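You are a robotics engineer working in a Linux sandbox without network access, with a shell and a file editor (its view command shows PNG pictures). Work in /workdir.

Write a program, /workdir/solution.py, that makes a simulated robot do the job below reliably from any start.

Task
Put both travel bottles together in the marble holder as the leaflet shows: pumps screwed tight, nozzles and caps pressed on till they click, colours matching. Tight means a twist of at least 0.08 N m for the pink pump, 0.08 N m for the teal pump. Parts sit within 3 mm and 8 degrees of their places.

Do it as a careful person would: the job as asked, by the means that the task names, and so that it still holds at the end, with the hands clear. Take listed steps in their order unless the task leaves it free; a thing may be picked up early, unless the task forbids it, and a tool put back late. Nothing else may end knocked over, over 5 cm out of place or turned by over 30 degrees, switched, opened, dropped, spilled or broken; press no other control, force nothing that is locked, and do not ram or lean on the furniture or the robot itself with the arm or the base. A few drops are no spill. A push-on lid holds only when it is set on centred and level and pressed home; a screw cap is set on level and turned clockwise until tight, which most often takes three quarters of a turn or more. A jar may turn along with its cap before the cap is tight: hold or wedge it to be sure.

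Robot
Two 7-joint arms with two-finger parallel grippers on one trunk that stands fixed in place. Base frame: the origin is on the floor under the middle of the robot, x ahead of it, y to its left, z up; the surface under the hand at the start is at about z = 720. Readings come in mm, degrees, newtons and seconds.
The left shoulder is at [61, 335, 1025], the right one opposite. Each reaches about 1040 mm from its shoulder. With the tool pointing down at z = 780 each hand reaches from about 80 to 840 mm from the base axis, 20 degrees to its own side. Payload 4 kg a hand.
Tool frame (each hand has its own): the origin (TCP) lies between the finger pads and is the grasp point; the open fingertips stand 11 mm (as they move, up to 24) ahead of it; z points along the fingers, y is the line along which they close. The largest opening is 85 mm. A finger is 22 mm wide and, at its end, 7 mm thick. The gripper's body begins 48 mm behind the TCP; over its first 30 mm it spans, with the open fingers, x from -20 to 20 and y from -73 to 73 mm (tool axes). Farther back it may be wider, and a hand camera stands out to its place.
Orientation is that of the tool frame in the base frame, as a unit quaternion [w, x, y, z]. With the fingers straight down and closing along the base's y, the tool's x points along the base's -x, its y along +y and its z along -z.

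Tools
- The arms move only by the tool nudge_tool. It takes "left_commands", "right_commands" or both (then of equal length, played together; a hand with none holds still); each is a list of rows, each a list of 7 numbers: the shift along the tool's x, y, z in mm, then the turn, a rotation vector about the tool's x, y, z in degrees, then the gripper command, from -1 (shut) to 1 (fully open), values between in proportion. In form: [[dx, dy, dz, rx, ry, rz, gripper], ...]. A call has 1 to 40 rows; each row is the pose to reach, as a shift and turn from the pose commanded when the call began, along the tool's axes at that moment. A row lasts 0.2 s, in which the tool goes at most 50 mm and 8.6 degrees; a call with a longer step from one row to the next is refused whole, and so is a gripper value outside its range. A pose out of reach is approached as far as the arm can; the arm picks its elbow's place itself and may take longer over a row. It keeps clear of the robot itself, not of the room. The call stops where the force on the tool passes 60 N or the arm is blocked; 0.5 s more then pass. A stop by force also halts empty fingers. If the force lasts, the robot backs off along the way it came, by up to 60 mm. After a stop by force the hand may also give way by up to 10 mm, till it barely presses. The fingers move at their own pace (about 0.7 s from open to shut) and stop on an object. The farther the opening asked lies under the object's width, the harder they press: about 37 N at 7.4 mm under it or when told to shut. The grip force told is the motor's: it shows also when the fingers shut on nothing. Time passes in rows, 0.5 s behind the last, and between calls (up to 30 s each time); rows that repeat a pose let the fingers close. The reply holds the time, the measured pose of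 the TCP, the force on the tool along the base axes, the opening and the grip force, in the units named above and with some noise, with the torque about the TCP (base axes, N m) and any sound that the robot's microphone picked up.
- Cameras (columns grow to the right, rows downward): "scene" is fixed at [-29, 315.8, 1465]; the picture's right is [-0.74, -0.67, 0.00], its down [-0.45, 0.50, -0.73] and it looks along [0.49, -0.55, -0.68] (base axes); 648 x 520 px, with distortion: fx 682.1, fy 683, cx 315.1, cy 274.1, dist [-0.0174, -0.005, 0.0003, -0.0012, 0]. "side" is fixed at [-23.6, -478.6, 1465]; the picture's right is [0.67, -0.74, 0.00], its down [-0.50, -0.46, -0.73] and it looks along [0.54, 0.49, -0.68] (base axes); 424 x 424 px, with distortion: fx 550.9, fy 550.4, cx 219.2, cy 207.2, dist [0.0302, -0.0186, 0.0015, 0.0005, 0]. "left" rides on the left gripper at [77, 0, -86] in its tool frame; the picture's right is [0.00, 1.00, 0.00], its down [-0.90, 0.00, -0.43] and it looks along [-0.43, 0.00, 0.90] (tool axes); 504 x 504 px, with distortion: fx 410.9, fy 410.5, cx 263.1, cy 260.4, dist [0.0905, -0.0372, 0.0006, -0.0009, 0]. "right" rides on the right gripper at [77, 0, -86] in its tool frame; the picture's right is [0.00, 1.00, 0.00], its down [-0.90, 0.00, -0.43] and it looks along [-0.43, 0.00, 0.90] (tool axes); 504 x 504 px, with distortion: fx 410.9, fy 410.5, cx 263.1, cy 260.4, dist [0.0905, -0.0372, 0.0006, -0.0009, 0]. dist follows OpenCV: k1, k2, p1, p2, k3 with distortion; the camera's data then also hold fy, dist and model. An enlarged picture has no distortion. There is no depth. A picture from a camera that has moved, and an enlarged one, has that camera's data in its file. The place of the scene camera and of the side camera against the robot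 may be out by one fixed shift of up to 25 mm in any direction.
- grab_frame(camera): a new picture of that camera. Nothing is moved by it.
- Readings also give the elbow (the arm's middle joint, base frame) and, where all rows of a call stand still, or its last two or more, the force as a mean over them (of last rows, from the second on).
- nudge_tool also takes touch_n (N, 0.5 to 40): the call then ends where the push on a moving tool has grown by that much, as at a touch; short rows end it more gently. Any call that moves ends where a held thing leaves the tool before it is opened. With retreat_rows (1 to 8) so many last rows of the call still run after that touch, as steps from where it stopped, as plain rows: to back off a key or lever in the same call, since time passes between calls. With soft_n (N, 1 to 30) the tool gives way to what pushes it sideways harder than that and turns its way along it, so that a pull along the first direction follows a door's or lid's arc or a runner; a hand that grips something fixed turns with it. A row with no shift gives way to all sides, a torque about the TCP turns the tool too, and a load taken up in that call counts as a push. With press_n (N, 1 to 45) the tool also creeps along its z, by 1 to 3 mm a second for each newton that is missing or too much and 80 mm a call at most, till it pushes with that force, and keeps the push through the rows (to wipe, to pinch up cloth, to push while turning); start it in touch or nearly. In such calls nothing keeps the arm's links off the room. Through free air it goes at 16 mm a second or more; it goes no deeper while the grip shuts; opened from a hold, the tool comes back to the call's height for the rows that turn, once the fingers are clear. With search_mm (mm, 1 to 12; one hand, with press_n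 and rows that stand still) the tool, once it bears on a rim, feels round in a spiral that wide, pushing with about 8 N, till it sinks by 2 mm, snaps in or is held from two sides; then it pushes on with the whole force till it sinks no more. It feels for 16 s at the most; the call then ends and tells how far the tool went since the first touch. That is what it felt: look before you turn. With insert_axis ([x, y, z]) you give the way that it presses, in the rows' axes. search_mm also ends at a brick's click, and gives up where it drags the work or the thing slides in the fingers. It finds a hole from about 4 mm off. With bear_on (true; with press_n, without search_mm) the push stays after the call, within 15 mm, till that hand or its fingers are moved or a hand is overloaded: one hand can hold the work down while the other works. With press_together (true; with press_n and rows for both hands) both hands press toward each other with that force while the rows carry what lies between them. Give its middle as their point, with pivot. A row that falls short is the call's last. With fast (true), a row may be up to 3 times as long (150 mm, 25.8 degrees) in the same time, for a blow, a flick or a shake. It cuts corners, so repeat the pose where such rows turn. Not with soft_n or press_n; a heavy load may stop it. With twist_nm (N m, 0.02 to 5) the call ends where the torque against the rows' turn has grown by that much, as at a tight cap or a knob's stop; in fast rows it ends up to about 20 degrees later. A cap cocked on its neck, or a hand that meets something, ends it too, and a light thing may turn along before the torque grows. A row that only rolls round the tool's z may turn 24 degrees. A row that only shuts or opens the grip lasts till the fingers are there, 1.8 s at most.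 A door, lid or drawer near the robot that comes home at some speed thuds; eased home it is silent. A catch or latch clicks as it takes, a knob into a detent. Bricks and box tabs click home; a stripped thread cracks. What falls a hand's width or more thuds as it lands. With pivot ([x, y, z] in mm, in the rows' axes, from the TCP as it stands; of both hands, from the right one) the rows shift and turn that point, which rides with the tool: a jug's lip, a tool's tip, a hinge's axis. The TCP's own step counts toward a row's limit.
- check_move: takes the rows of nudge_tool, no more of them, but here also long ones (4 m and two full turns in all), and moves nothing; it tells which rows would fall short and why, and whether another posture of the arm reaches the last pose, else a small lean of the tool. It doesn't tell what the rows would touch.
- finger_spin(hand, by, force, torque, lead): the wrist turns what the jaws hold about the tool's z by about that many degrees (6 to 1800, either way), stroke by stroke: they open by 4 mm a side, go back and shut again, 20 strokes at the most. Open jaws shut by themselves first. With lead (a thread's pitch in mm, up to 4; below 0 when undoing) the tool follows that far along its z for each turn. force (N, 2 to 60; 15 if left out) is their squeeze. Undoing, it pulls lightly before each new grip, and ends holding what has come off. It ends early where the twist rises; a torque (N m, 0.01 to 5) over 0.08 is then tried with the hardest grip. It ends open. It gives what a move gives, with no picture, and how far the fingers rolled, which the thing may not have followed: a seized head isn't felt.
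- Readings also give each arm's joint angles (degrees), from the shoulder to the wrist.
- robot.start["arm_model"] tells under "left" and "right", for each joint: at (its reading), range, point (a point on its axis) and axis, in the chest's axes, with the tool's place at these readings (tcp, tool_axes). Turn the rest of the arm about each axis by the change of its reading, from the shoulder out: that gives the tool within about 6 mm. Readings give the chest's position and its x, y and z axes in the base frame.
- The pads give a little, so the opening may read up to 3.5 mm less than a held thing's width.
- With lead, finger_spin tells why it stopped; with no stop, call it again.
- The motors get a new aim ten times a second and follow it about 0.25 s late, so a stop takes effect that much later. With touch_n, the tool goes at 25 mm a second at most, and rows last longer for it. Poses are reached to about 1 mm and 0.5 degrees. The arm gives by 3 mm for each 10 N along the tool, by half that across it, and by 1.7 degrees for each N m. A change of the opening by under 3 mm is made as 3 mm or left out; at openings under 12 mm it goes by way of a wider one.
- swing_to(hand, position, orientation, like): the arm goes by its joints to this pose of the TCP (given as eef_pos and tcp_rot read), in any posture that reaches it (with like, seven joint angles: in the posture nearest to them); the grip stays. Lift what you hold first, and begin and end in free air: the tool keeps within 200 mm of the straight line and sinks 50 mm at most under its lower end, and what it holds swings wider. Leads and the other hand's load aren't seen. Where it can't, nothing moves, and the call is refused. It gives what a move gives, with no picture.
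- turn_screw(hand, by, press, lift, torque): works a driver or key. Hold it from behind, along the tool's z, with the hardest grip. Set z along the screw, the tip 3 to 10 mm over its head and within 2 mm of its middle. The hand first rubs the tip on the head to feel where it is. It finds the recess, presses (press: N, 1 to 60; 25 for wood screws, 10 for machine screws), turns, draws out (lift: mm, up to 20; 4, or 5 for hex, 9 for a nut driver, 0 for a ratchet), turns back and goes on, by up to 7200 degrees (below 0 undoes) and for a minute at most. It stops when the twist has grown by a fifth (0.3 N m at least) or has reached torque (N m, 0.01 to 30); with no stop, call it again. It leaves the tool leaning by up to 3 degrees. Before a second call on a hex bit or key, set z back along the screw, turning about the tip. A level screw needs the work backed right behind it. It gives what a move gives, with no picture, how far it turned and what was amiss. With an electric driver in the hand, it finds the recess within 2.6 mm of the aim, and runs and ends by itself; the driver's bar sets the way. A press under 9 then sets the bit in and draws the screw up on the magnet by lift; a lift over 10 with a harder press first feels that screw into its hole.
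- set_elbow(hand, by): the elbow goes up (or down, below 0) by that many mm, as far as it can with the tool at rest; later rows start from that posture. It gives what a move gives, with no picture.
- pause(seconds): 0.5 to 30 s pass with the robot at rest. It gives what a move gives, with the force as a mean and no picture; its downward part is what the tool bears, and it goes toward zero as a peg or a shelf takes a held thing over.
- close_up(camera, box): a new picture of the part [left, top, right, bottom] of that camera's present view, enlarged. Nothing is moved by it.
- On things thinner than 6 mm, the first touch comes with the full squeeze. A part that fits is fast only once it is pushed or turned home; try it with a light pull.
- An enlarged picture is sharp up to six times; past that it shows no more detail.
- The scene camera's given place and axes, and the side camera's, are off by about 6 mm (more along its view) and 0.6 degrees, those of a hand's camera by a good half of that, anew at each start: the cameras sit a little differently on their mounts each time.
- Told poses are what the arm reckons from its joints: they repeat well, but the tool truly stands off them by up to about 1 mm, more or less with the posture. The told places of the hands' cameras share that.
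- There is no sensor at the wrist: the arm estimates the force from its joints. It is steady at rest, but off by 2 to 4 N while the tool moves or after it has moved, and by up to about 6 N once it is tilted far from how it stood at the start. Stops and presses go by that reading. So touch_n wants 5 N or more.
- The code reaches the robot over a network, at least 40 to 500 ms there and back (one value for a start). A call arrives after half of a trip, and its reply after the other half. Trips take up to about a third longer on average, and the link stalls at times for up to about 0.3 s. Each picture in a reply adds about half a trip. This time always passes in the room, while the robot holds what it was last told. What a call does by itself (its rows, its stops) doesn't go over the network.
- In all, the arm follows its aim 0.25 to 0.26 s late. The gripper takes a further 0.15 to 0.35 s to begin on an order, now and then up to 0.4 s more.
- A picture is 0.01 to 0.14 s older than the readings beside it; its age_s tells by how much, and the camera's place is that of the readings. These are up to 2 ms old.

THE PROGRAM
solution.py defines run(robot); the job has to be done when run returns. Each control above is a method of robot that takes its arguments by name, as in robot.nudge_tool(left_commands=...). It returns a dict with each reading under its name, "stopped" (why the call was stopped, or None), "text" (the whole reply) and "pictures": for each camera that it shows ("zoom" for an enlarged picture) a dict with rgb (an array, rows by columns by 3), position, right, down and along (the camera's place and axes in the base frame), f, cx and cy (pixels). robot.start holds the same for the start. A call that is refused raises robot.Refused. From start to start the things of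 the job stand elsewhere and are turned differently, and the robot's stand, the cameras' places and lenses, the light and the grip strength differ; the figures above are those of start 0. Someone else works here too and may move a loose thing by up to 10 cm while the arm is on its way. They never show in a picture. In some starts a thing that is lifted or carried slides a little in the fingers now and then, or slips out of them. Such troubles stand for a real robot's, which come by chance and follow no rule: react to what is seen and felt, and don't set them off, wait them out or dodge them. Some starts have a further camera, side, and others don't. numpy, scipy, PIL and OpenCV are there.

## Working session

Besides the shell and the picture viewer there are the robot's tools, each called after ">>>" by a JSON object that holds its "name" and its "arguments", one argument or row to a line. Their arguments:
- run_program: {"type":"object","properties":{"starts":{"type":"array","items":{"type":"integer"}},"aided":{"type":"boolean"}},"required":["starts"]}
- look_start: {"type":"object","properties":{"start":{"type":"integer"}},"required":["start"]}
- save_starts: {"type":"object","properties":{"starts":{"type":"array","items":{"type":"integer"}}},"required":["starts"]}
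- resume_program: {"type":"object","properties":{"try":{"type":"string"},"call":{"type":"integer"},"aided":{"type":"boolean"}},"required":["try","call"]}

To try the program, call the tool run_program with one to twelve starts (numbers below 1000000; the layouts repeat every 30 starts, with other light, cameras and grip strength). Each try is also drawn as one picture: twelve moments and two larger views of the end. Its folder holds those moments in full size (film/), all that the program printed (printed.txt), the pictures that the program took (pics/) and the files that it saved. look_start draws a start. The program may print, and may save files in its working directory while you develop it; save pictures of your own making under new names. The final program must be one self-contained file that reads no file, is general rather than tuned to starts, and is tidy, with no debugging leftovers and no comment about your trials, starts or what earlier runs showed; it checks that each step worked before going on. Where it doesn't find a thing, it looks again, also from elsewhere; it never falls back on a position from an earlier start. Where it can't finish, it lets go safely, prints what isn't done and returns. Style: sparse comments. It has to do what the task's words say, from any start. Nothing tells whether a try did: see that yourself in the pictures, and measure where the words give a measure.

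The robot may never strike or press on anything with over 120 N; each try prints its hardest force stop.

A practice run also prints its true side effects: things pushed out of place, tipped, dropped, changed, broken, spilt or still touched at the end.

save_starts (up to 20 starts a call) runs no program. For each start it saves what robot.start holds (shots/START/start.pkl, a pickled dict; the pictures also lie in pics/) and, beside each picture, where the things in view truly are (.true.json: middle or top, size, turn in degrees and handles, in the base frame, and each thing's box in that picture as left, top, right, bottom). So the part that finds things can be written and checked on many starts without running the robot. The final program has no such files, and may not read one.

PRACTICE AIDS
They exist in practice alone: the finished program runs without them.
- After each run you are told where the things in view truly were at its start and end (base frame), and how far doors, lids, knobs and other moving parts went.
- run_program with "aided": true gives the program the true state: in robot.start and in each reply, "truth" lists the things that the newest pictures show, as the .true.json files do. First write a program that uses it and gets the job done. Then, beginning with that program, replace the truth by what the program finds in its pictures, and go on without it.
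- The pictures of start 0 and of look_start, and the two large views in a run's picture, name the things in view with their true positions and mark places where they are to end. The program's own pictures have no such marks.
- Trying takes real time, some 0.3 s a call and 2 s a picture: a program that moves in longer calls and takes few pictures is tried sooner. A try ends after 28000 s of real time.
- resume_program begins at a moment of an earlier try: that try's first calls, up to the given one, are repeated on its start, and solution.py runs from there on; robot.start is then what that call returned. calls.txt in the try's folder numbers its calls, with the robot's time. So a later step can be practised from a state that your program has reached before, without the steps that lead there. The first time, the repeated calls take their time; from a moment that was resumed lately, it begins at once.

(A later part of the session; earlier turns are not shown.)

View /workdir/dev/a.png

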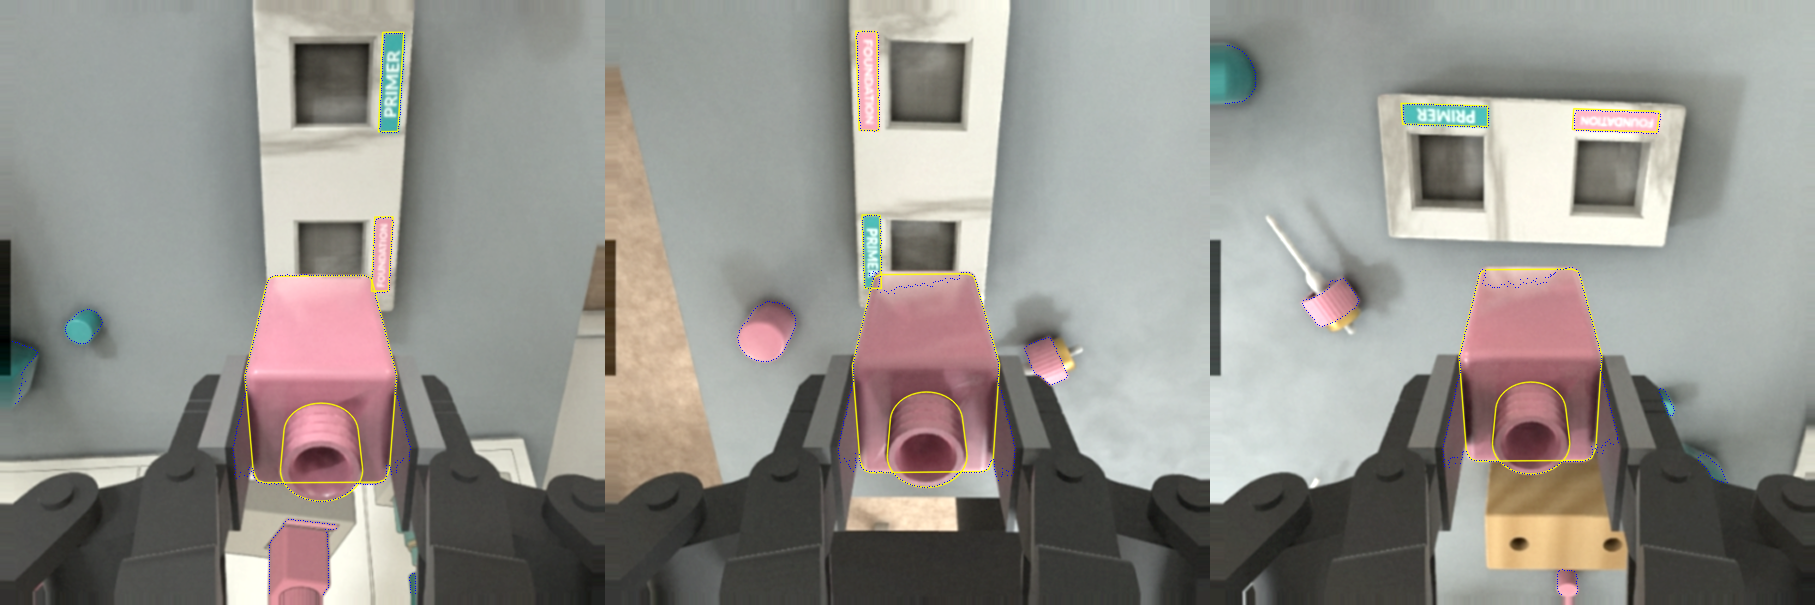

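```bash
cd /workdir && ls && cat build.sh && wc -l src/* && cat src/a_shapes.py
```

```text
build.sh
dev
pics
runs
shots
solution.py
src
start0
#!/bin/bash
cd /workdir; cat src/a_shapes.py src/b_vision.py src/c_arm.py src/d_job.py > solution.py
[ "$1" = final ] || cat dev/debug.py >> solution.py
python -c "import ast;ast.parse(open('/workdir/solution.py').read())" && wc -l solution.py
  136 src/a_shapes.py
  387 src/b_vision.py
  219 src/c_arm.py
  640 src/d_job.py
 1382 total
"""Puts the two travel bottles together in the marble holder. Lengths in mm, angles in degrees."""
from collections import namedtuple
from functools import cached_property

import cv2
import numpy as np
from scipy.ndimage import gaussian_filter1d, map_coordinates
from scipy.optimize import least_squares
from scipy.spatial import cKDTree
from scipy.spatial.transform import Rotation

TABLE = 720.0
UP = np.array([0.0, 0.0, 1.0])
COLOURS = ("pink", "teal")


class Trouble(Exception):
    """A step did not work; it may be tried again."""


def spin(vector):
    return Rotation.from_rotvec(vector, degrees=True).as_matrix()


def rotvec(R):
    return Rotation.from_matrix(R).as_rotvec(degrees=True)


def turned(yaw, tilt=0.0):
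    """A tilt about y, then a turn about z."""
    a, b = np.radians([yaw, tilt])
    ca, sa, cb, sb = np.cos(a), np.sin(a), np.cos(b), np.sin(b)
    return np.array([[ca * cb, -sa, ca * sb], [sa * cb, ca, sa * sb], [-sb, 0, cb]])


def bearing(v):
    return np.degrees(np.arctan2(v[1], v[0]))


def wrap(angle, period=360):
    return (angle + period / 2) % period - period / 2


def norm(v):
    return np.linalg.norm(v, axis=-1)


def unit(v):
    return v / (norm(v)[..., None] + 1e-12)


# ---------------------------------------------------------------- shapes

def cylinder(r, low, high, bevel=0.0):
    a = np.linspace(0, 2 * np.pi, 48, endpoint=False)
    rings = [(r, low), (r, high - bevel)] + [(r - .3 * bevel, high - .3 * bevel), (r - bevel, high)] * (bevel > 0)
    return np.vstack([np.c_[s * np.cos(a), s * np.sin(a), np.full(48, z)] for s, z in rings])


def block(a, b, low, high, corner=0.0):
    points = np.array([[i * (a - corner), j * (b - corner), z]
                       for i in (1, -1) for j in (1, -1) for z in (low + corner, high - corner)])
    if corner:
        around = unit(np.mgrid[-1:2, -1:2, -1:2].reshape(3, -1).T.astype(float))
        points = (points[:, None] + corner * around).reshape(-1, 3)
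    return points


def skin(a, b, low, high, round_=False):
    """Points on the surface of a block or a cylinder, for collision checks."""
    axes = [np.linspace(lo, hi, int((hi - lo) / 4) + 2) for lo, hi in ((-a, a), (-b, b), (low, high))]
    P = np.stack(np.meshgrid(*axes), -1).reshape(-1, 3)
    P = P[(abs(P[:, 0]) == a) | (abs(P[:, 1]) == b) | (P[:, 2] == low) | (P[:, 2] == high)]
    if round_:
        P[:, :2] = unit(P[:, :2]) * abs(P[:, :2]).max(1)[:, None]
    return P


# solids: the coloured convex pieces; foot and radius: height of the origin standing and lying;
# standing and lying: the turns about the vertical that look different
Kind = namedtuple("Kind", "solids skin foot radius standing lying")
KINDS = {
    "bottle": Kind([block(17, 17, -29, 29, 3), cylinder(8.6, 29, 41)],
                   np.vstack([skin(17, 17, -29, 29), skin(9, 9, 29, 41, True)]),
                   29, 17, range(0, 90, 15), range(0, 360, 20)),
    "pump": Kind([cylinder(13.45, -8.35, 8.35)],
                 np.vstack([skin(13.5, 13.5, -8.4, 8.4, True), skin(10, 10, 8.4, 14.6, True),
                            skin(2.2, 2.2, -56.5, 22.5, True)]),
                 56.5, 13.45, (), range(0, 180, 10)),
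    "nozzle": Kind([cylinder(7.9, -7.5, 7.5, 1)], skin(8, 8, -7.5, 7.5, True), 7.5, 7.9, (0,), range(0, 180, 15)),
    "cap": Kind([cylinder(13.45, -13.25, 13.25, 1.3)], skin(13.5, 13.5, -13.25, 13.25, True),
                13.25, 13.45, (0,), range(0, 180, 15)),
    "label": Kind([block(20, 4.5, 0, 0)], None, 27.2, 0, range(0, 180, 10), ()),
    "holder": Kind([], skin(72, 34, -27.2, 0), 27.2, 34, (), ()),
    "rest": Kind([block(50, 24, -29, 29, 1)], skin(50, 24, -29, 29), 29, 24, range(0, 180, 10), ()),
}
PARTS = ("bottle", "pump", "nozzle", "cap")
TUBE = np.outer(np.arange(24, 56, 3), -UP)
POCKET = {"pink": np.array([-40.0, 0, 0]), "teal": np.array([40.0, 0, 0])}
LABEL = np.array([0.0, -26, 0])
SEATED = {"bottle": TABLE + 37, "pump": TABLE + 74, "nozzle": TABLE + 96, "cap": TABLE + 96}
PUMP_LOOSE = TABLE + 82


class Thing:
    def __init__(self, colour, kind, R, p):
        self.colour, self.kind, self.shape = colour, kind, KINDS[kind]
        self.R, self.p = np.array(R, float), np.array(p, float)

    def __str__(self):
        return f"{self.colour} {self.kind}"

    def at(self, R, p):
        return Thing(self.colour, self.kind, R, p)

    def place(self, points):
        return points @ self.R.T + self.p

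    def solids(self):
        if self.kind == "holder":
            return [(c, self.place(KINDS["label"].solids[0] + POCKET[c] + LABEL)) for c in COLOURS]
        return [(self.colour, self.place(s)) for s in self.shape.solids]

    @property
    def lying(self):
        return abs(self.R[2, 2]) < .5

    @property
    def yaw(self):
        return bearing(self.R[:, 2 if self.lying else 0])

    @property
    def lean(self):
        return np.degrees(np.arccos(np.clip(self.R[2, 2], -1, 1)))
```

```bash
cd /workdir && cat src/b_vision.py
```

```text
# ---------------------------------------------------------------- vision

class Lens:
    """How a hand camera truly sits on its mount: shift and turn in its own axes."""

    def __init__(self):
        self.error = np.zeros(6)
        self.calibrated = False
        self.casts = []

    @property
    def white(self):
        return np.median(self.casts, 0) if self.casts else np.zeros(2)


class View:
    """One picture, freed of distortion and colour cast."""

    def __init__(self, picture, lens):
        self.lens, self.f = lens, picture["f"]
        self.centre = np.array([picture["cx"], picture["cy"]], float)
        self.K = np.array([[self.f, 0, picture["cx"]], [0, self.f, picture["cy"]], [0, 0, 1]])
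        u, _, vt = np.linalg.svd(np.array([picture["right"], picture["down"], picture["along"]], float))
        self.told = u @ vt, np.array(picture["position"], float)
        rgb = np.asarray(picture["rgb"])
        self.size = np.array(rgb.shape[1::-1])
        self.valid = np.ones(rgb.shape[:2], np.uint8)
        if "dist" in picture:
            K = self.K.copy()
            K[1, 1] = picture.get("fy", self.f)
            maps = cv2.initUndistortRectifyMap(K, np.array(picture["dist"], float), None, self.K,
                                               rgb.shape[1::-1], cv2.CV_32FC1)
            rgb = cv2.remap(rgb, *maps, cv2.INTER_LINEAR, borderMode=cv2.BORDER_REPLICATE)
            self.valid = cv2.remap(self.valid, *maps, cv2.INTER_NEAREST)
        self.valid = cv2.erode(self.valid, np.ones((5, 5)), borderValue=0)
        self.rgb = cv2.GaussianBlur(rgb, (0, 0), .7)
        self.outlines = {}

    def tint(self):
        x = self.rgb.astype(np.float32) + 10
        return np.log(x[..., ::2] / x[..., 1:2])

    def learn_white(self):
        tint = self.tint()
        grey = (abs(tint - self.lens.white).max(2) < .2) & (self.rgb[..., 1] > 40)
        if grey.mean() > .1:
            self.lens.casts.append(np.median(tint[grey], 0))

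    @cached_property
    def masks(self):
        a, b = np.moveaxis(self.tint() - self.lens.white, 2, 0)
        return {"pink": (a + .65 * b > .25) & (b > .02), "teal": a < -.2, "wood": (b < -.22) & (a > .1)}

    def pose(self):
        R, p = self.told
        return spin(self.lens.error[3:]) @ R, p + self.lens.error[:3] @ R

    def project(self, points, pose=None):
        R, p = pose or self.pose()
        q = (points - p) @ R.T
        return q[..., :2] / np.maximum(q[..., 2:], 1) * self.f + self.centre

    def scale(self, point):
        """Millimetres per pixel at a point."""
        R, p = self.pose()
        return max((point - p) @ R[2], 1) / self.f

    def shows(self, point, border=10):
        q = self.project(point)
        return (q > border).all() and (q < self.size - border).all()

    def channel(self, colour):
        r, g, b = np.moveaxis(self.rgb.astype(np.float32), 2, 0)
        r, b = r * np.exp(-self.lens.white[0]), b * np.exp(-self.lens.white[1])
        if colour == "white":
            return np.log(np.minimum(np.minimum(r, g), b) + 10)
        return {"pink": r - g + .65 * (b - g), "teal": g - r, "wood": r - b}[colour]

    @cached_property
    def whiteness(self):
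        return self.channel("white")

    def blobs(self, colour):
        mask = cv2.morphologyEx(self.masks[colour].astype(np.uint8), cv2.MORPH_CLOSE, np.ones((3, 3)))
        mask = cv2.morphologyEx(mask, cv2.MORPH_OPEN, np.ones((2, 2)), anchor=(0, 0))
        contours = cv2.findContours(np.roll(mask, (1, 1), (0, 1)), cv2.RETR_EXTERNAL, cv2.CHAIN_APPROX_NONE)[0]
        return [c[:, 0] for c in contours if cv2.contourArea(c) > 40]

    def outline(self, colour):
        """Points on the edges of that colour's patches, to a fraction of a pixel."""
        if colour not in self.outlines:
            level, found = self.channel(colour), [np.zeros((0, 2))]
            steps = np.arange(-4, 4.01, .25)
            for blob in self.blobs(colour):
                p = gaussian_filter1d(blob.astype(float), 2, axis=0, mode="wrap")
                n = unit(np.roll(p, -1, 0) - np.roll(p, 1, 0))[:, ::-1] * [-1, 1]
                profile = sample(level, p[:, None] + steps[:, None] * n[:, None])
                fall = np.maximum(profile[:, :-4] - profile[:, 4:], 0)
                fall = np.maximum(fall - .6 * fall.max(1, keepdims=True), 0)
                edge = p + n * (fall @ steps[2:-2] / (fall.sum(1) + 1e-9))[:, None]
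                found.append(edge[self.valid[blob[:, 1], blob[:, 0]] > 0])
            self.outlines[colour] = np.vstack(found)
        return self.outlines[colour]

    def tube(self, pump, reach):
        """Where a thin white line runs within reach of a pump's tube, and its contrast."""
        q = self.project(pump.place(TUBE))
        across = unit(q[-1] - q[0])[::-1] * [-1, 1] / self.scale(pump.place(TUBE[5]))
        steps = np.arange(-reach - 4, reach + 4.01, .25)
        profile = gaussian_filter1d(sample(self.whiteness, q[:, None] + steps[:, None] * across), 3, axis=1)
        ridge = profile[:, 16:-16] - np.maximum(profile[:, :-32], profile[:, 32:])
        crest = np.maximum(ridge - .5 * ridge.max(1, keepdims=True), 0)
        return q + (crest @ steps[16:-16] / (crest.sum(1) + 1e-9))[:, None] * across, ridge.max(1)

    @cached_property
    def sightings(self):
        """For each colour and kind: how well each blob matches each resting pose, and where that would be."""
        R, p = pose = self.pose()
        found = {}
        for colour in self.masks:
            for blob in self.blobs(colour):
                if not self.valid[blob[:, 1], blob[:, 0]].all():
                    continue
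                hull = cv2.convexHull(blob.astype(np.float32))
                area, middle = area_and_middle(hull)
                ray = np.r_[(middle - self.centre) / self.f, 1] @ R
                if ray[2] > -.3:
                    continue
                for kind in ("rest",) if colour == "wood" else PARTS + ("label",):
                    rows = []
                    for _, z, points in RESTING[kind]:
                        spot = p + ray * (z - p[2]) / ray[2]
                        model = cv2.convexHull(self.project(points + spot, pose).astype(np.float32))
                        size, centre = area_and_middle(model)
                        if not rows and not .3 < area / size < 3:
                            break
                        moved = (model + (middle - centre)).astype(np.float32)
                        both = cv2.intersectConvexConvex(hull, moved)[0]
                        through = np.r_[(2 * middle - centre - self.centre) / self.f, 1] @ R
                        rows.append([both / (area + size - both), *(p + through * (z - p[2]) / through[2])])
                    if rows and max(r[0] for r in rows) > .65:
                        found.setdefault((colour, kind), []).append(rows)
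        return {key: np.array(rows) for key, rows in found.items()}


def resting_poses(shape):
    poses = [(turned(yaw), TABLE + shape.foot) for yaw in shape.standing]
    poses += [(turned(yaw, 90), TABLE + shape.radius) for yaw in shape.lying]
    return [(R, z, np.vstack(shape.solids) @ R.T) for R, z in poses]


RESTING = {kind: resting_poses(shape) for kind, shape in KINDS.items()}


def sample(image, q):
    return map_coordinates(image, [q[..., 1], q[..., 0]], order=1, mode="nearest")


def area_and_middle(polygon):
    m = cv2.moments(polygon)
    area = max(m["m00"], 1e-6)
    return area, np.array([m["m10"], m["m01"]]) / area


def candidates(views, colour, kind, tolerance):
    """Poses on the table that at least two views agree on, as (score, thing), best first."""
    seen = [(v, v.sightings[colour, kind]) for v in views if (colour, kind) in v.sightings]
    if len(seen) < 2:
        return []
    found = []
    for k, (R, _, _) in enumerate(RESTING[kind]):
        seeds = np.vstack([rows[:, k] for _, rows in seen])
        for seed in seeds[seeds[:, 0] > .7]:
            votes = []
            for view, rows in seen:
                match = rows[:, k, 0] - .1 * (norm(rows[:, k, 1:] - seed[1:]) / tolerance) ** 2
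                if match.max() > .65:
                    votes.append((match.max() - .65, rows[match.argmax(), k, 1:], view))
            if len(votes) > 1:
                weights = np.array([v[0] for v in votes]) ** 2
                p = np.average([v[1] for v in votes], 0, weights)
                found.append((weights.sum(), Thing(colour, kind, R, p), [v[2] for v in votes]))
    kept = []
    for score, thing, voters in sorted(found, key=lambda f: -f[0]):
        if any(norm(thing.p - other.p) < 20 for _, other in kept):
            continue
        if kind == "pump":
            ways = thing, thing.at(turned(180) @ thing.R, thing.p)
            contrast = [np.mean([np.median(v.tube(way, 5)[1]) for v in voters]) for way in ways]
            if max(contrast) < .12:
                continue
            score, thing = 1.5 * score, ways[np.argmax(contrast)]
        kept.append((score, thing))
    return kept


def find(views, tolerance, allowed):
    """The best match for each thing of the job, by (colour, kind); no two share a place."""
    keys = [(c, k) for c in COLOURS for k in PARTS] + [("wood", "rest")]
    rivals = [c for key in keys for c in candidates(views, *key, tolerance) if allowed(c[1].p)]
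    labels = [[c for c in candidates(views, colour, "label", tolerance) if allowed(c[1].p)] for colour in COLOURS]
    found, best = {}, 0
    for a, pink in labels[0]:
        for b, teal in labels[1]:
            yaw = bearing(teal.p - pink.p)
            if (abs(norm(teal.p - pink.p) - 80) < 4 + tolerance / 2 and a + b > best
                    and all(abs(wrap(t.yaw - yaw, 180)) < 16 for t in (pink, teal))):
                best, R = a + b, turned(yaw)
                found["marble", "holder"] = Thing("marble", "holder", R, (pink.p + teal.p) / 2 - R @ LABEL)
    taken = []
    for score, thing in sorted(rivals, key=lambda r: -r[0]):
        if score < .04 or any(t.colour == thing.colour and norm((t.p - thing.p)[:2]) < 16 for t in taken):
            continue
        taken.append(thing)
        found.setdefault((thing.colour, thing.kind), thing)
    return found


def outside(corners, q):
    """Signed distance of image points from the convex hull of the corners."""
    hull = corners[cv2.convexHull(corners.astype(np.float32), returnPoints=False)[:, 0]]
    n = unit(np.roll(hull, -1, 0) - hull)[:, ::-1] * [1, -1]
    return (q @ n.T - (hull * n).sum(1)).max(1)


def fit(views, things, spreads, change, gates=(5, 2.5, 1.2, .7)):
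    """Fits outlines of things to the views. change(x) sets their poses from deviations with these spreads."""
    spreads = np.array(spreads, float)
    x = np.zeros(len(spreads))

    def distances(view, pose, group, colour, q):
        return np.min([outside(view.project(s, pose), q) for t in group for c, s in t.solids() if c == colour], 0)

    def residuals(x):
        change(x * spreads)
        poses = {view: view.pose() for view in views}
        parts = [x]
        for view, group, colour, q, scale, weight in edges:
            if colour == "white":
                a, b = view.project(group[0].place(TUBE[[0, -1]]), poses[view])
                d = (q - a) @ (unit(b - a)[::-1] * [-1, 1])
            else:
                d = distances(view, poses[view], group, colour, q)
            d = d * scale / (gate / 3)
            parts.append(np.sign(d) * np.sqrt(np.log1p(d * d)) * weight)
        return np.concatenate(parts)

    groups = []
    for thing in things:
        stack = next((g for g in groups if norm((g[0].p - thing.p)[:2]) < 8 and g[0].colour == thing.colour), None)
        stack.append(thing) if stack else groups.append([thing])
    for gate in gates:
        change(x * spreads)
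        edges = []
        for view in views:
            for group in groups:
                if not view.shows(group[0].p, -100):
                    continue
                scale = view.scale(group[0].p)
                for colour in {c for c, _ in group[0].solids()}:
                    q = view.outline(colour)
                    q = q[abs(distances(view, view.pose(), group, colour, q)) * scale < gate]
                    if len(q) > 15:
                        edges.append((view, group, colour, q[::len(q) // 70 + 1], scale, .7))
                if group[0].kind == "pump":
                    q, contrast = view.tube(group[0], max(gate, 1.5) + 1)
                    if (contrast > .1).sum() > 4:
                        edges.append((view, group, "white", q[contrast > .1], scale, 1.0))
        x = least_squares(residuals, x, max_nfev=6, jac=lambda x: slopes(residuals, x)).x
    change(x * spreads)
    return x * spreads


def slopes(function, x):
    here = function(x)
    return np.array([(function(x + step) - here) / 1e-3 for step in np.eye(len(x)) * 1e-3]).T


def agreement(views, thing, others=(), within=.8):
    """The share of a thing's outline that the best view shows where it should be."""
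    best = 0.0
    for view in views:
        if not view.shows(thing.p, -50):
            continue
        scale, hits = view.scale(thing.p), []
        solids = [(c, view.project(s)) for t in (thing, *others) for c, s in t.solids()]
        for i, (colour, corners) in enumerate(solids[:len(thing.solids())]):
            hull = cv2.convexHull(corners.astype(np.float32))[:, 0]
            hull = np.vstack([hull, hull[:1]])
            along = np.r_[0, np.cumsum(norm(np.diff(hull, axis=0)))]
            at = np.arange(0, along[-1], 1 / scale)
            q = np.c_[np.interp(at, along, hull[:, 0]), np.interp(at, along, hull[:, 1])]
            for _, cover in solids[:i] + solids[i + 1:]:
                q = q[outside(cover, q) > 0]
            edge = view.outline(colour)
            hits.append(cKDTree(edge).query(q)[0] < within / scale + .5 if len(edge) else np.zeros(len(q)))
        best = max(best, np.concatenate(hits).mean() if sum(map(len, hits)) else 0.0)
    return best


def settle(views, things, lens=None, gates=(5, 2.5, 1.2, .7)):
    """Refines things that rest on the table; with a lens, its mounting too."""
    first = [(t.R, t.p) for t in things]

    def change(x):
        for thing, (R, p), (dx, dy, turn) in zip(things, first, x.reshape(-1, 3)):
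            thing.R, thing.p = turned(turn) @ R, p + [dx, dy, 0]
        if lens:
            lens.error = x[-6:].copy()

    fit(views, things, [10, 10, 15] * len(things) + [3, 3, 3, .5, .5, .5] * bool(lens), change, gates)


def stereo(a, b):
    """Points on edges above the table, from two views side by side."""
    if (b.pose()[1] - a.pose()[1]) @ a.pose()[0][0] < 0:
        a, b = b, a
    (R, p), (_, q) = a.pose(), b.pose()
    right = unit(q - p)
    down = unit(np.cross(R[2], right))
    common = np.array([right, down, np.cross(right, down)])
    span = int(a.f * norm(q - p) / 150 / 16 + 1) * 16
    images = [cv2.warpPerspective(v.rgb, a.K @ common @ v.pose()[0].T @ np.linalg.inv(v.K), tuple(map(int, a.size)),
                                  borderMode=cv2.BORDER_REPLICATE) for v in (a, b)]
    matcher = cv2.StereoSGBM_create(0, span, 5, 600, 2400, 1, 31, 15, 60, 1, cv2.STEREO_SGBM_MODE_HH)
    shift = matcher.compute(*[cv2.copyMakeBorder(i, 0, 0, span, 0, cv2.BORDER_REPLICATE) for i in images])
    shift = shift[:, span:] / 16
    texture = abs(cv2.Sobel(np.log(images[0].astype(np.float32) + 15), -1, 1, 0)).max(2) / 8
    v, u = np.nonzero((shift > 8) & (texture > .02) & (np.arange(a.size[0]) - shift > 8))
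    depth = a.f * norm(q - p) / shift[v, u]
    points = p + (np.c_[(np.c_[u, v] - a.centre) / a.f, np.ones(len(u))] * depth[:, None]) @ common
    points = points[points[:, 2] > TABLE + 16]
    cells, count = np.unique(np.round(points / 3), axis=0, return_counts=True)
    return cells[count > 1] * 3


class Clutter:
    """Whatever else stands on the table: loose points, and leaning boards as planes."""

    def __init__(self, pairs):
        clouds = [c for c in (stereo(a, b) for a, b in pairs) if len(c)]
        points = np.vstack(clouds + [np.zeros((0, 3))])
        support = sum((cKDTree(c / [1, 1, 1.5]).query(points / [1, 1, 1.5])[0] < 6 for c in clouds), 0)
        self.boards = []
        tall = points[points[:, 2] > TABLE + 80]
        random = np.random.default_rng(0)
        while len(tall) > 300 and len(self.boards) < 3:
            a, b, c = tall[random.integers(len(tall), size=(3, 400))]
            normals = unit(np.cross(b - a, c - a))
            normals *= np.sign(normals[:, 2:])
            near = abs(tall @ normals.T - (a * normals).sum(1)) < 3
            on = near[:, (near.sum(0) * (abs(normals[:, 2] - .6) < .25)).argmax()]
            if on.sum() < 200:
                break
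            middle = tall[on].mean(0)
            n = np.linalg.svd(tall[on] - middle, full_matrices=False)[2][2]
            n *= np.sign(n[2])
            along = unit(np.cross(UP, n))
            ends = np.percentile((tall[on] - middle) @ along, [1, 99]) + [-50, 50]
            if abs(n[2] - .6) < .25:
                self.boards.append((middle, n, along, ends))
            tall = tall[abs((tall - middle) @ n) > 7]
        self.points = points[(support > 1) & (points[:, 2] < TABLE + 80) & self.in_front(points)]

    def in_front(self, points):
        free = np.ones(np.shape(points)[:-1], bool)
        for middle, n, along, (lo, hi) in self.boards:
            s = (points - middle) @ along
            free &= ((points - middle) @ n > 9) | (s < lo) | (s > hi)
        return free

    def forget(self, things):
        """Drops the points that belong to things whose places are tracked."""
        known = cKDTree(np.vstack([t.place(t.shape.skin)[:, :2] for t in things]))
        points = self.points[known.query(self.points[:, :2])[0] > 12]
        self.points = points[cKDTree(points).query_ball_point(points, 12, return_length=True) > 14]

    def surface(self):
        parts = [self.points - [0, 0, drop] for drop in range(0, 80, 6)]
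        for middle, n, along, (lo, hi) in self.boards:
            rise = np.cross(n, along) / np.cross(n, along)[2]
            s, z = np.meshgrid(np.arange(lo, hi, 10), np.arange(TABLE, TABLE + 275, 8) - middle[2])
            parts.append(middle + s.reshape(-1, 1) * along + z.reshape(-1, 1) * rise)
        points = np.vstack(parts)
        return np.unique(np.round(points[points[:, 2] >= TABLE] / 3), axis=0) * 3
```

```bash
cd /workdir && cat src/c_arm.py
```

```text
# ---------------------------------------------------------------- arms

DOWN = np.diag([-1.0, 1.0, -1.0])
CAMERA = np.array([77.0, 0.0, -86.0])
OPEN = 85.0
SKYLINE = TABLE + 122


class Pose(namedtuple("Pose", "p yaw tilt")):
    """A tool pose: fingers down, tilted about their closing line, turned about the vertical."""

    @property
    def R(self):
        return turned(self.yaw, self.tilt) @ DOWN

    def moved(self, shift):
        return self._replace(p=self.p + shift)

    def at_height(self, z):
        return self.moved(UP * (z - self.p[2]))

    def sighting(self, point, angle):
        """Shifted level, so that the camera has the point at that angle from the fingers' direction."""
        ray = self.R @ turned(0, -angle)[:, 2]
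        eye = self.p + self.R @ CAMERA
        return self.moved(point - eye - ray * (point - eye)[2] / ray[2])


class Grip(namedtuple("Grip", "offset pitch")):
    """Where a part is in the tool's frame, and how far it is tilted against the tool."""

    def carrying(self, part, R, p):
        return part.at(R @ DOWN @ turned(0, self.pitch), p + R @ self.offset)

    def placing(self, point, yaw, tilt=0.0):
        pose = Pose(point, yaw, tilt - self.pitch)
        return pose.moved(-pose.R @ self.offset)


def fingertip(opening):
    return 11 + 57 * (np.sqrt(1 - (opening / 114 - .105) ** 2) - .766)


def gripper_boxes(opening):
    """Lower and upper corners of the blocks that make up the y > 0 half of a hand."""
    tip, y = fingertip(opening), opening / 2
    return np.array([
        [[-11, y, tip - 22], [11, y + 7.5, tip]],
        [[-13.5, y, tip - 32], [13.5, y + 15, tip - 22]],
        [[-14, y, tip - 42], [14, y + 24, tip - 32]],
        [[-20, 0, -78], [20, y + 31, tip - 42]],
        [[-40, 0, -150], [40, 70, -72]],
        [[30, 0, -130], [102, 25, -70]],
        [[-50, 0, -330], [95, 52, -140]]])


def underside(tilt, opening):
    """Height of the hand's lowest point, from the TCP."""
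    up = Pose(0, 0, tilt).R[2]
    return (gripper_boxes(opening) * up).min(1).sum(1).min()


def clearance(pose, opening, points):
    q = (points - pose.p) @ pose.R
    q[:, 1] = abs(q[:, 1])
    q = q[(q[:, 1] < 100) & (abs(q[:, 0] - 25) < 105) & (q[:, 2] < 50)]
    gaps = [norm(np.maximum(np.maximum(lo - q, q - hi), 0)).min(initial=25) for lo, hi in gripper_boxes(opening)]
    return min(gaps)


class Hand:
    def __init__(self, robot, side):
        self.robot, self.side, self.lens = robot, side, Lens()
        self.readings = dict(robot.start)
        model = robot.start["arm_model"][side]
        points, tcp = np.array(model["point"], float), np.array(model["tcp"], float)
        self.shoulder = np.array(robot.start["chest position"]) + points[1] @ np.array(robot.start["chest axes"])
        self.links = norm(np.diff([points[1], points[3], points[5], tcp], axis=0))
        self.roll_sign = np.sign(np.dot(model["axis"][6], tcp - points[5]))
        self.home = np.array([300, np.sign(self.shoulder[1]) * 480, TABLE + 360])
        self.opening, self.part, self.grip, self.heard = OPEN, None, None, ""
        self.reckon()

    def read(self, name):
        return np.array(self.readings[f"{self.side}_{name}"], float)

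    def measured(self):
        w, x, y, z = self.read("tcp_rot")
        return Rotation.from_quat([x, y, z, w]).as_matrix(), self.read("eef_pos")

    def reckon(self):
        """Takes the pose from the readings; the last joint tells how the wrist is wound."""
        R, p = self.aim = self.measured()
        self.samples = 0
        forearm = p - self.links[2] * R[:, 2] - self.read("elbow")
        wound = bearing(forearm) + 180 - self.roll_sign * self.read("joint angles")[6]
        yaw = wound + wrap(bearing(R[:, 1]) - 90 - wound)
        self.pose = Pose(p, yaw, np.degrees(np.arctan2(R[2, 0], -R[2, 2])))

    def wind(self, pose):
        """The same pose, with the count of turns at which the wrist can hold it."""
        azimuth = bearing(pose.p - self.links[2] * pose.R[:, 2] - self.shoulder)
        return pose._replace(yaw=azimuth + (pose.yaw - azimuth) % 360)

    def elbow_for(self, wrist):
        upper, fore, _ = self.links
        d, out = norm(wrist - self.shoulder), unit(wrist - self.shoulder)
        along = (upper ** 2 - fore ** 2 + d ** 2) / (2 * d)
        return self.shoulder + along * out + unit(UP - out[2] * out) * np.sqrt(max(upper ** 2 - along ** 2, 0))

    def ease(self, *poses):
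        """Roughly the degrees left to the nearest joint limit; below 0 is out of reach."""
        margins = [30.0]
        for pose in poses:
            x, y, z = pose.R.T
            wrist = pose.p - self.links[2] * z
            forearm = unit(wrist - self.elbow_for(wrist))
            d, bend = norm(wrist - self.shoulder), np.degrees(np.arccos(forearm @ z))
            level = (pose.yaw - bearing(wrist - self.shoulder)) % 360
            swing = wrap(np.degrees(np.arctan2(-forearm @ y, -forearm @ x)) - level)
            apart = min(norm((p - self.home * [1, -1, 1])[:2]) for p in (pose.p, wrist))
            margins += [(self.links[:2].sum() - 8 - d) / 2, (d - 290) / 3, 110 - bend, bend - 18, 85 - abs(swing),
                        168 - abs(level + swing - 180), 168 - abs(level - 180), (apart - 220) / 2, wrist[0] - 130]
        return min(margins)

    def call(self, name, **arguments):
        try:
            reply = getattr(self.robot, name)(**arguments)
        except self.robot.Refused as refusal:
            raise Trouble(f"{name} was refused: {refusal}")
        self.readings.update(reply)
        self.heard += str(reply.get("heard") or "")
        return reply

    def send(self, steps, **options):
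        rows = [[*map(float, step), float(self.opening / (OPEN / 2) - 1)] for step in steps]
        return self.call("nudge_tool", **{f"{self.side}_commands": rows}, **options)

    def move(self, goal, pace=40, **options):
        """Goes in a straight line; tells whether a touch that was asked for ended it."""
        start = self.pose
        angle = np.hypot(goal.yaw - start.yaw, goal.tilt - start.tilt)
        if angle > 160:
            self.move(Pose(*[(a + b) / 2 for a, b in zip(start, goal)]), pace)
            return self.move(goal, pace)
        R, p = self.aim
        count = int(np.clip(1.5 * max(norm(goal.p - p) / pace, angle / 8) + 1.5, 1, 38))
        t = np.arange(1, count + 1) / count
        t = t if options else np.r_[t * t * (3 - 2 * t), 1]
        path = [Pose(*[a + (b - a) * s for a, b in zip(start._replace(p=p), goal)]) for s in t]
        reply = self.send([[*(q.p - p) @ R, *rotvec(R.T @ q.R)] for q in path], **options)
        stop = reply.get("stopped")
        now_R, now_p = self.measured()
        if stop or norm(now_p - goal.p) > 6 or norm(rotvec(goal.R.T @ now_R)) > 4:
            self.reckon()
            if options and "as much as was asked" in str(stop):
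                return True
            raise Trouble(f"the {self.side} hand did not get there: {stop or 'out of reach'}")
        # each move lands a little off the commanded pose, so that pose is tracked by a running mean
        self.samples = min(self.samples + 1, 5)
        self.aim = (goal.R @ spin(rotvec(goal.R.T @ now_R) / self.samples), goal.p + (now_p - goal.p) / self.samples)
        self.pose = goal
        return False

    def lower(self, goal, force=7):
        """Feels its way to the goal; gives the distance by which a touch kept it short."""
        self.move(goal, 5, touch_n=force)
        return self.read("eef_pos")[2] - goal.p[2]

    def press(self, force):
        self.send([[0] * 6] * 5, press_n=force)
        self.reckon()

    def set_opening(self, opening):
        if opening != self.opening:
            self.opening = float(np.clip(opening, 0, OPEN))
            self.send([[0] * 6] * 2)

    def cruise(self, tilt, part=None, grip=None):
        """The TCP's height at which the hand and its load pass over everything on the table."""
        low = underside(tilt, 30)
        part, grip = part or self.part, grip or self.grip
        if part:
            low = min(low, grip.carrying(part, Pose(0, 0, tilt).R, 0).place(part.shape.skin)[:, 2].min())
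        return SKYLINE - low

    def rise(self):
        height = self.cruise(self.pose.tilt)
        if self.pose.p[2] < height - 3:
            self.move(self.pose.at_height(height), 25 if self.part else 40)

    def travel(self, goal):
        self.rise()
        goal = self.wind(goal)
        self.move(goal, 30 if self.part else 45)
        R, p = self.measured()
        if self.elbow_for(p - self.links[2] * R[:, 2])[2] - self.read("elbow")[2] > 60:
            self.call("set_elbow", hand=self.side, by=150)

    def park(self):
        if norm(self.pose.p - self.home) > 10:
            self.travel(Pose(self.home, bearing(self.home - self.shoulder) + 180, 0.0))

    def look(self, point=None, size=0):
        """A picture; with a point, enlarged to show a field of that size around it."""
        if point is not None:
            R, p = self.measured()
            first = self.robot.start["pictures"][self.side]
            q = ((point - p) @ R - CAMERA) @ turned(0, -25.5)
            side = len(first["rgb"])
            half = np.clip(first["f"] * size / 2 / q[2], side / 10, side / 2)
            middle = np.clip(np.array([q[1], -q[0]]) / q[2] * first["f"] + [first["cx"], first["cy"]],
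                             half, side - half)
            if half < .4 * side:
                box = [int(v) for v in (*(middle - half), *(middle - half + int(2 * half)))]
                return View(self.call("close_up", camera=self.side, box=box)["pictures"]["zoom"], self.lens)
        return View(self.call("grab_frame", camera=self.side)["pictures"][self.side], self.lens)
```

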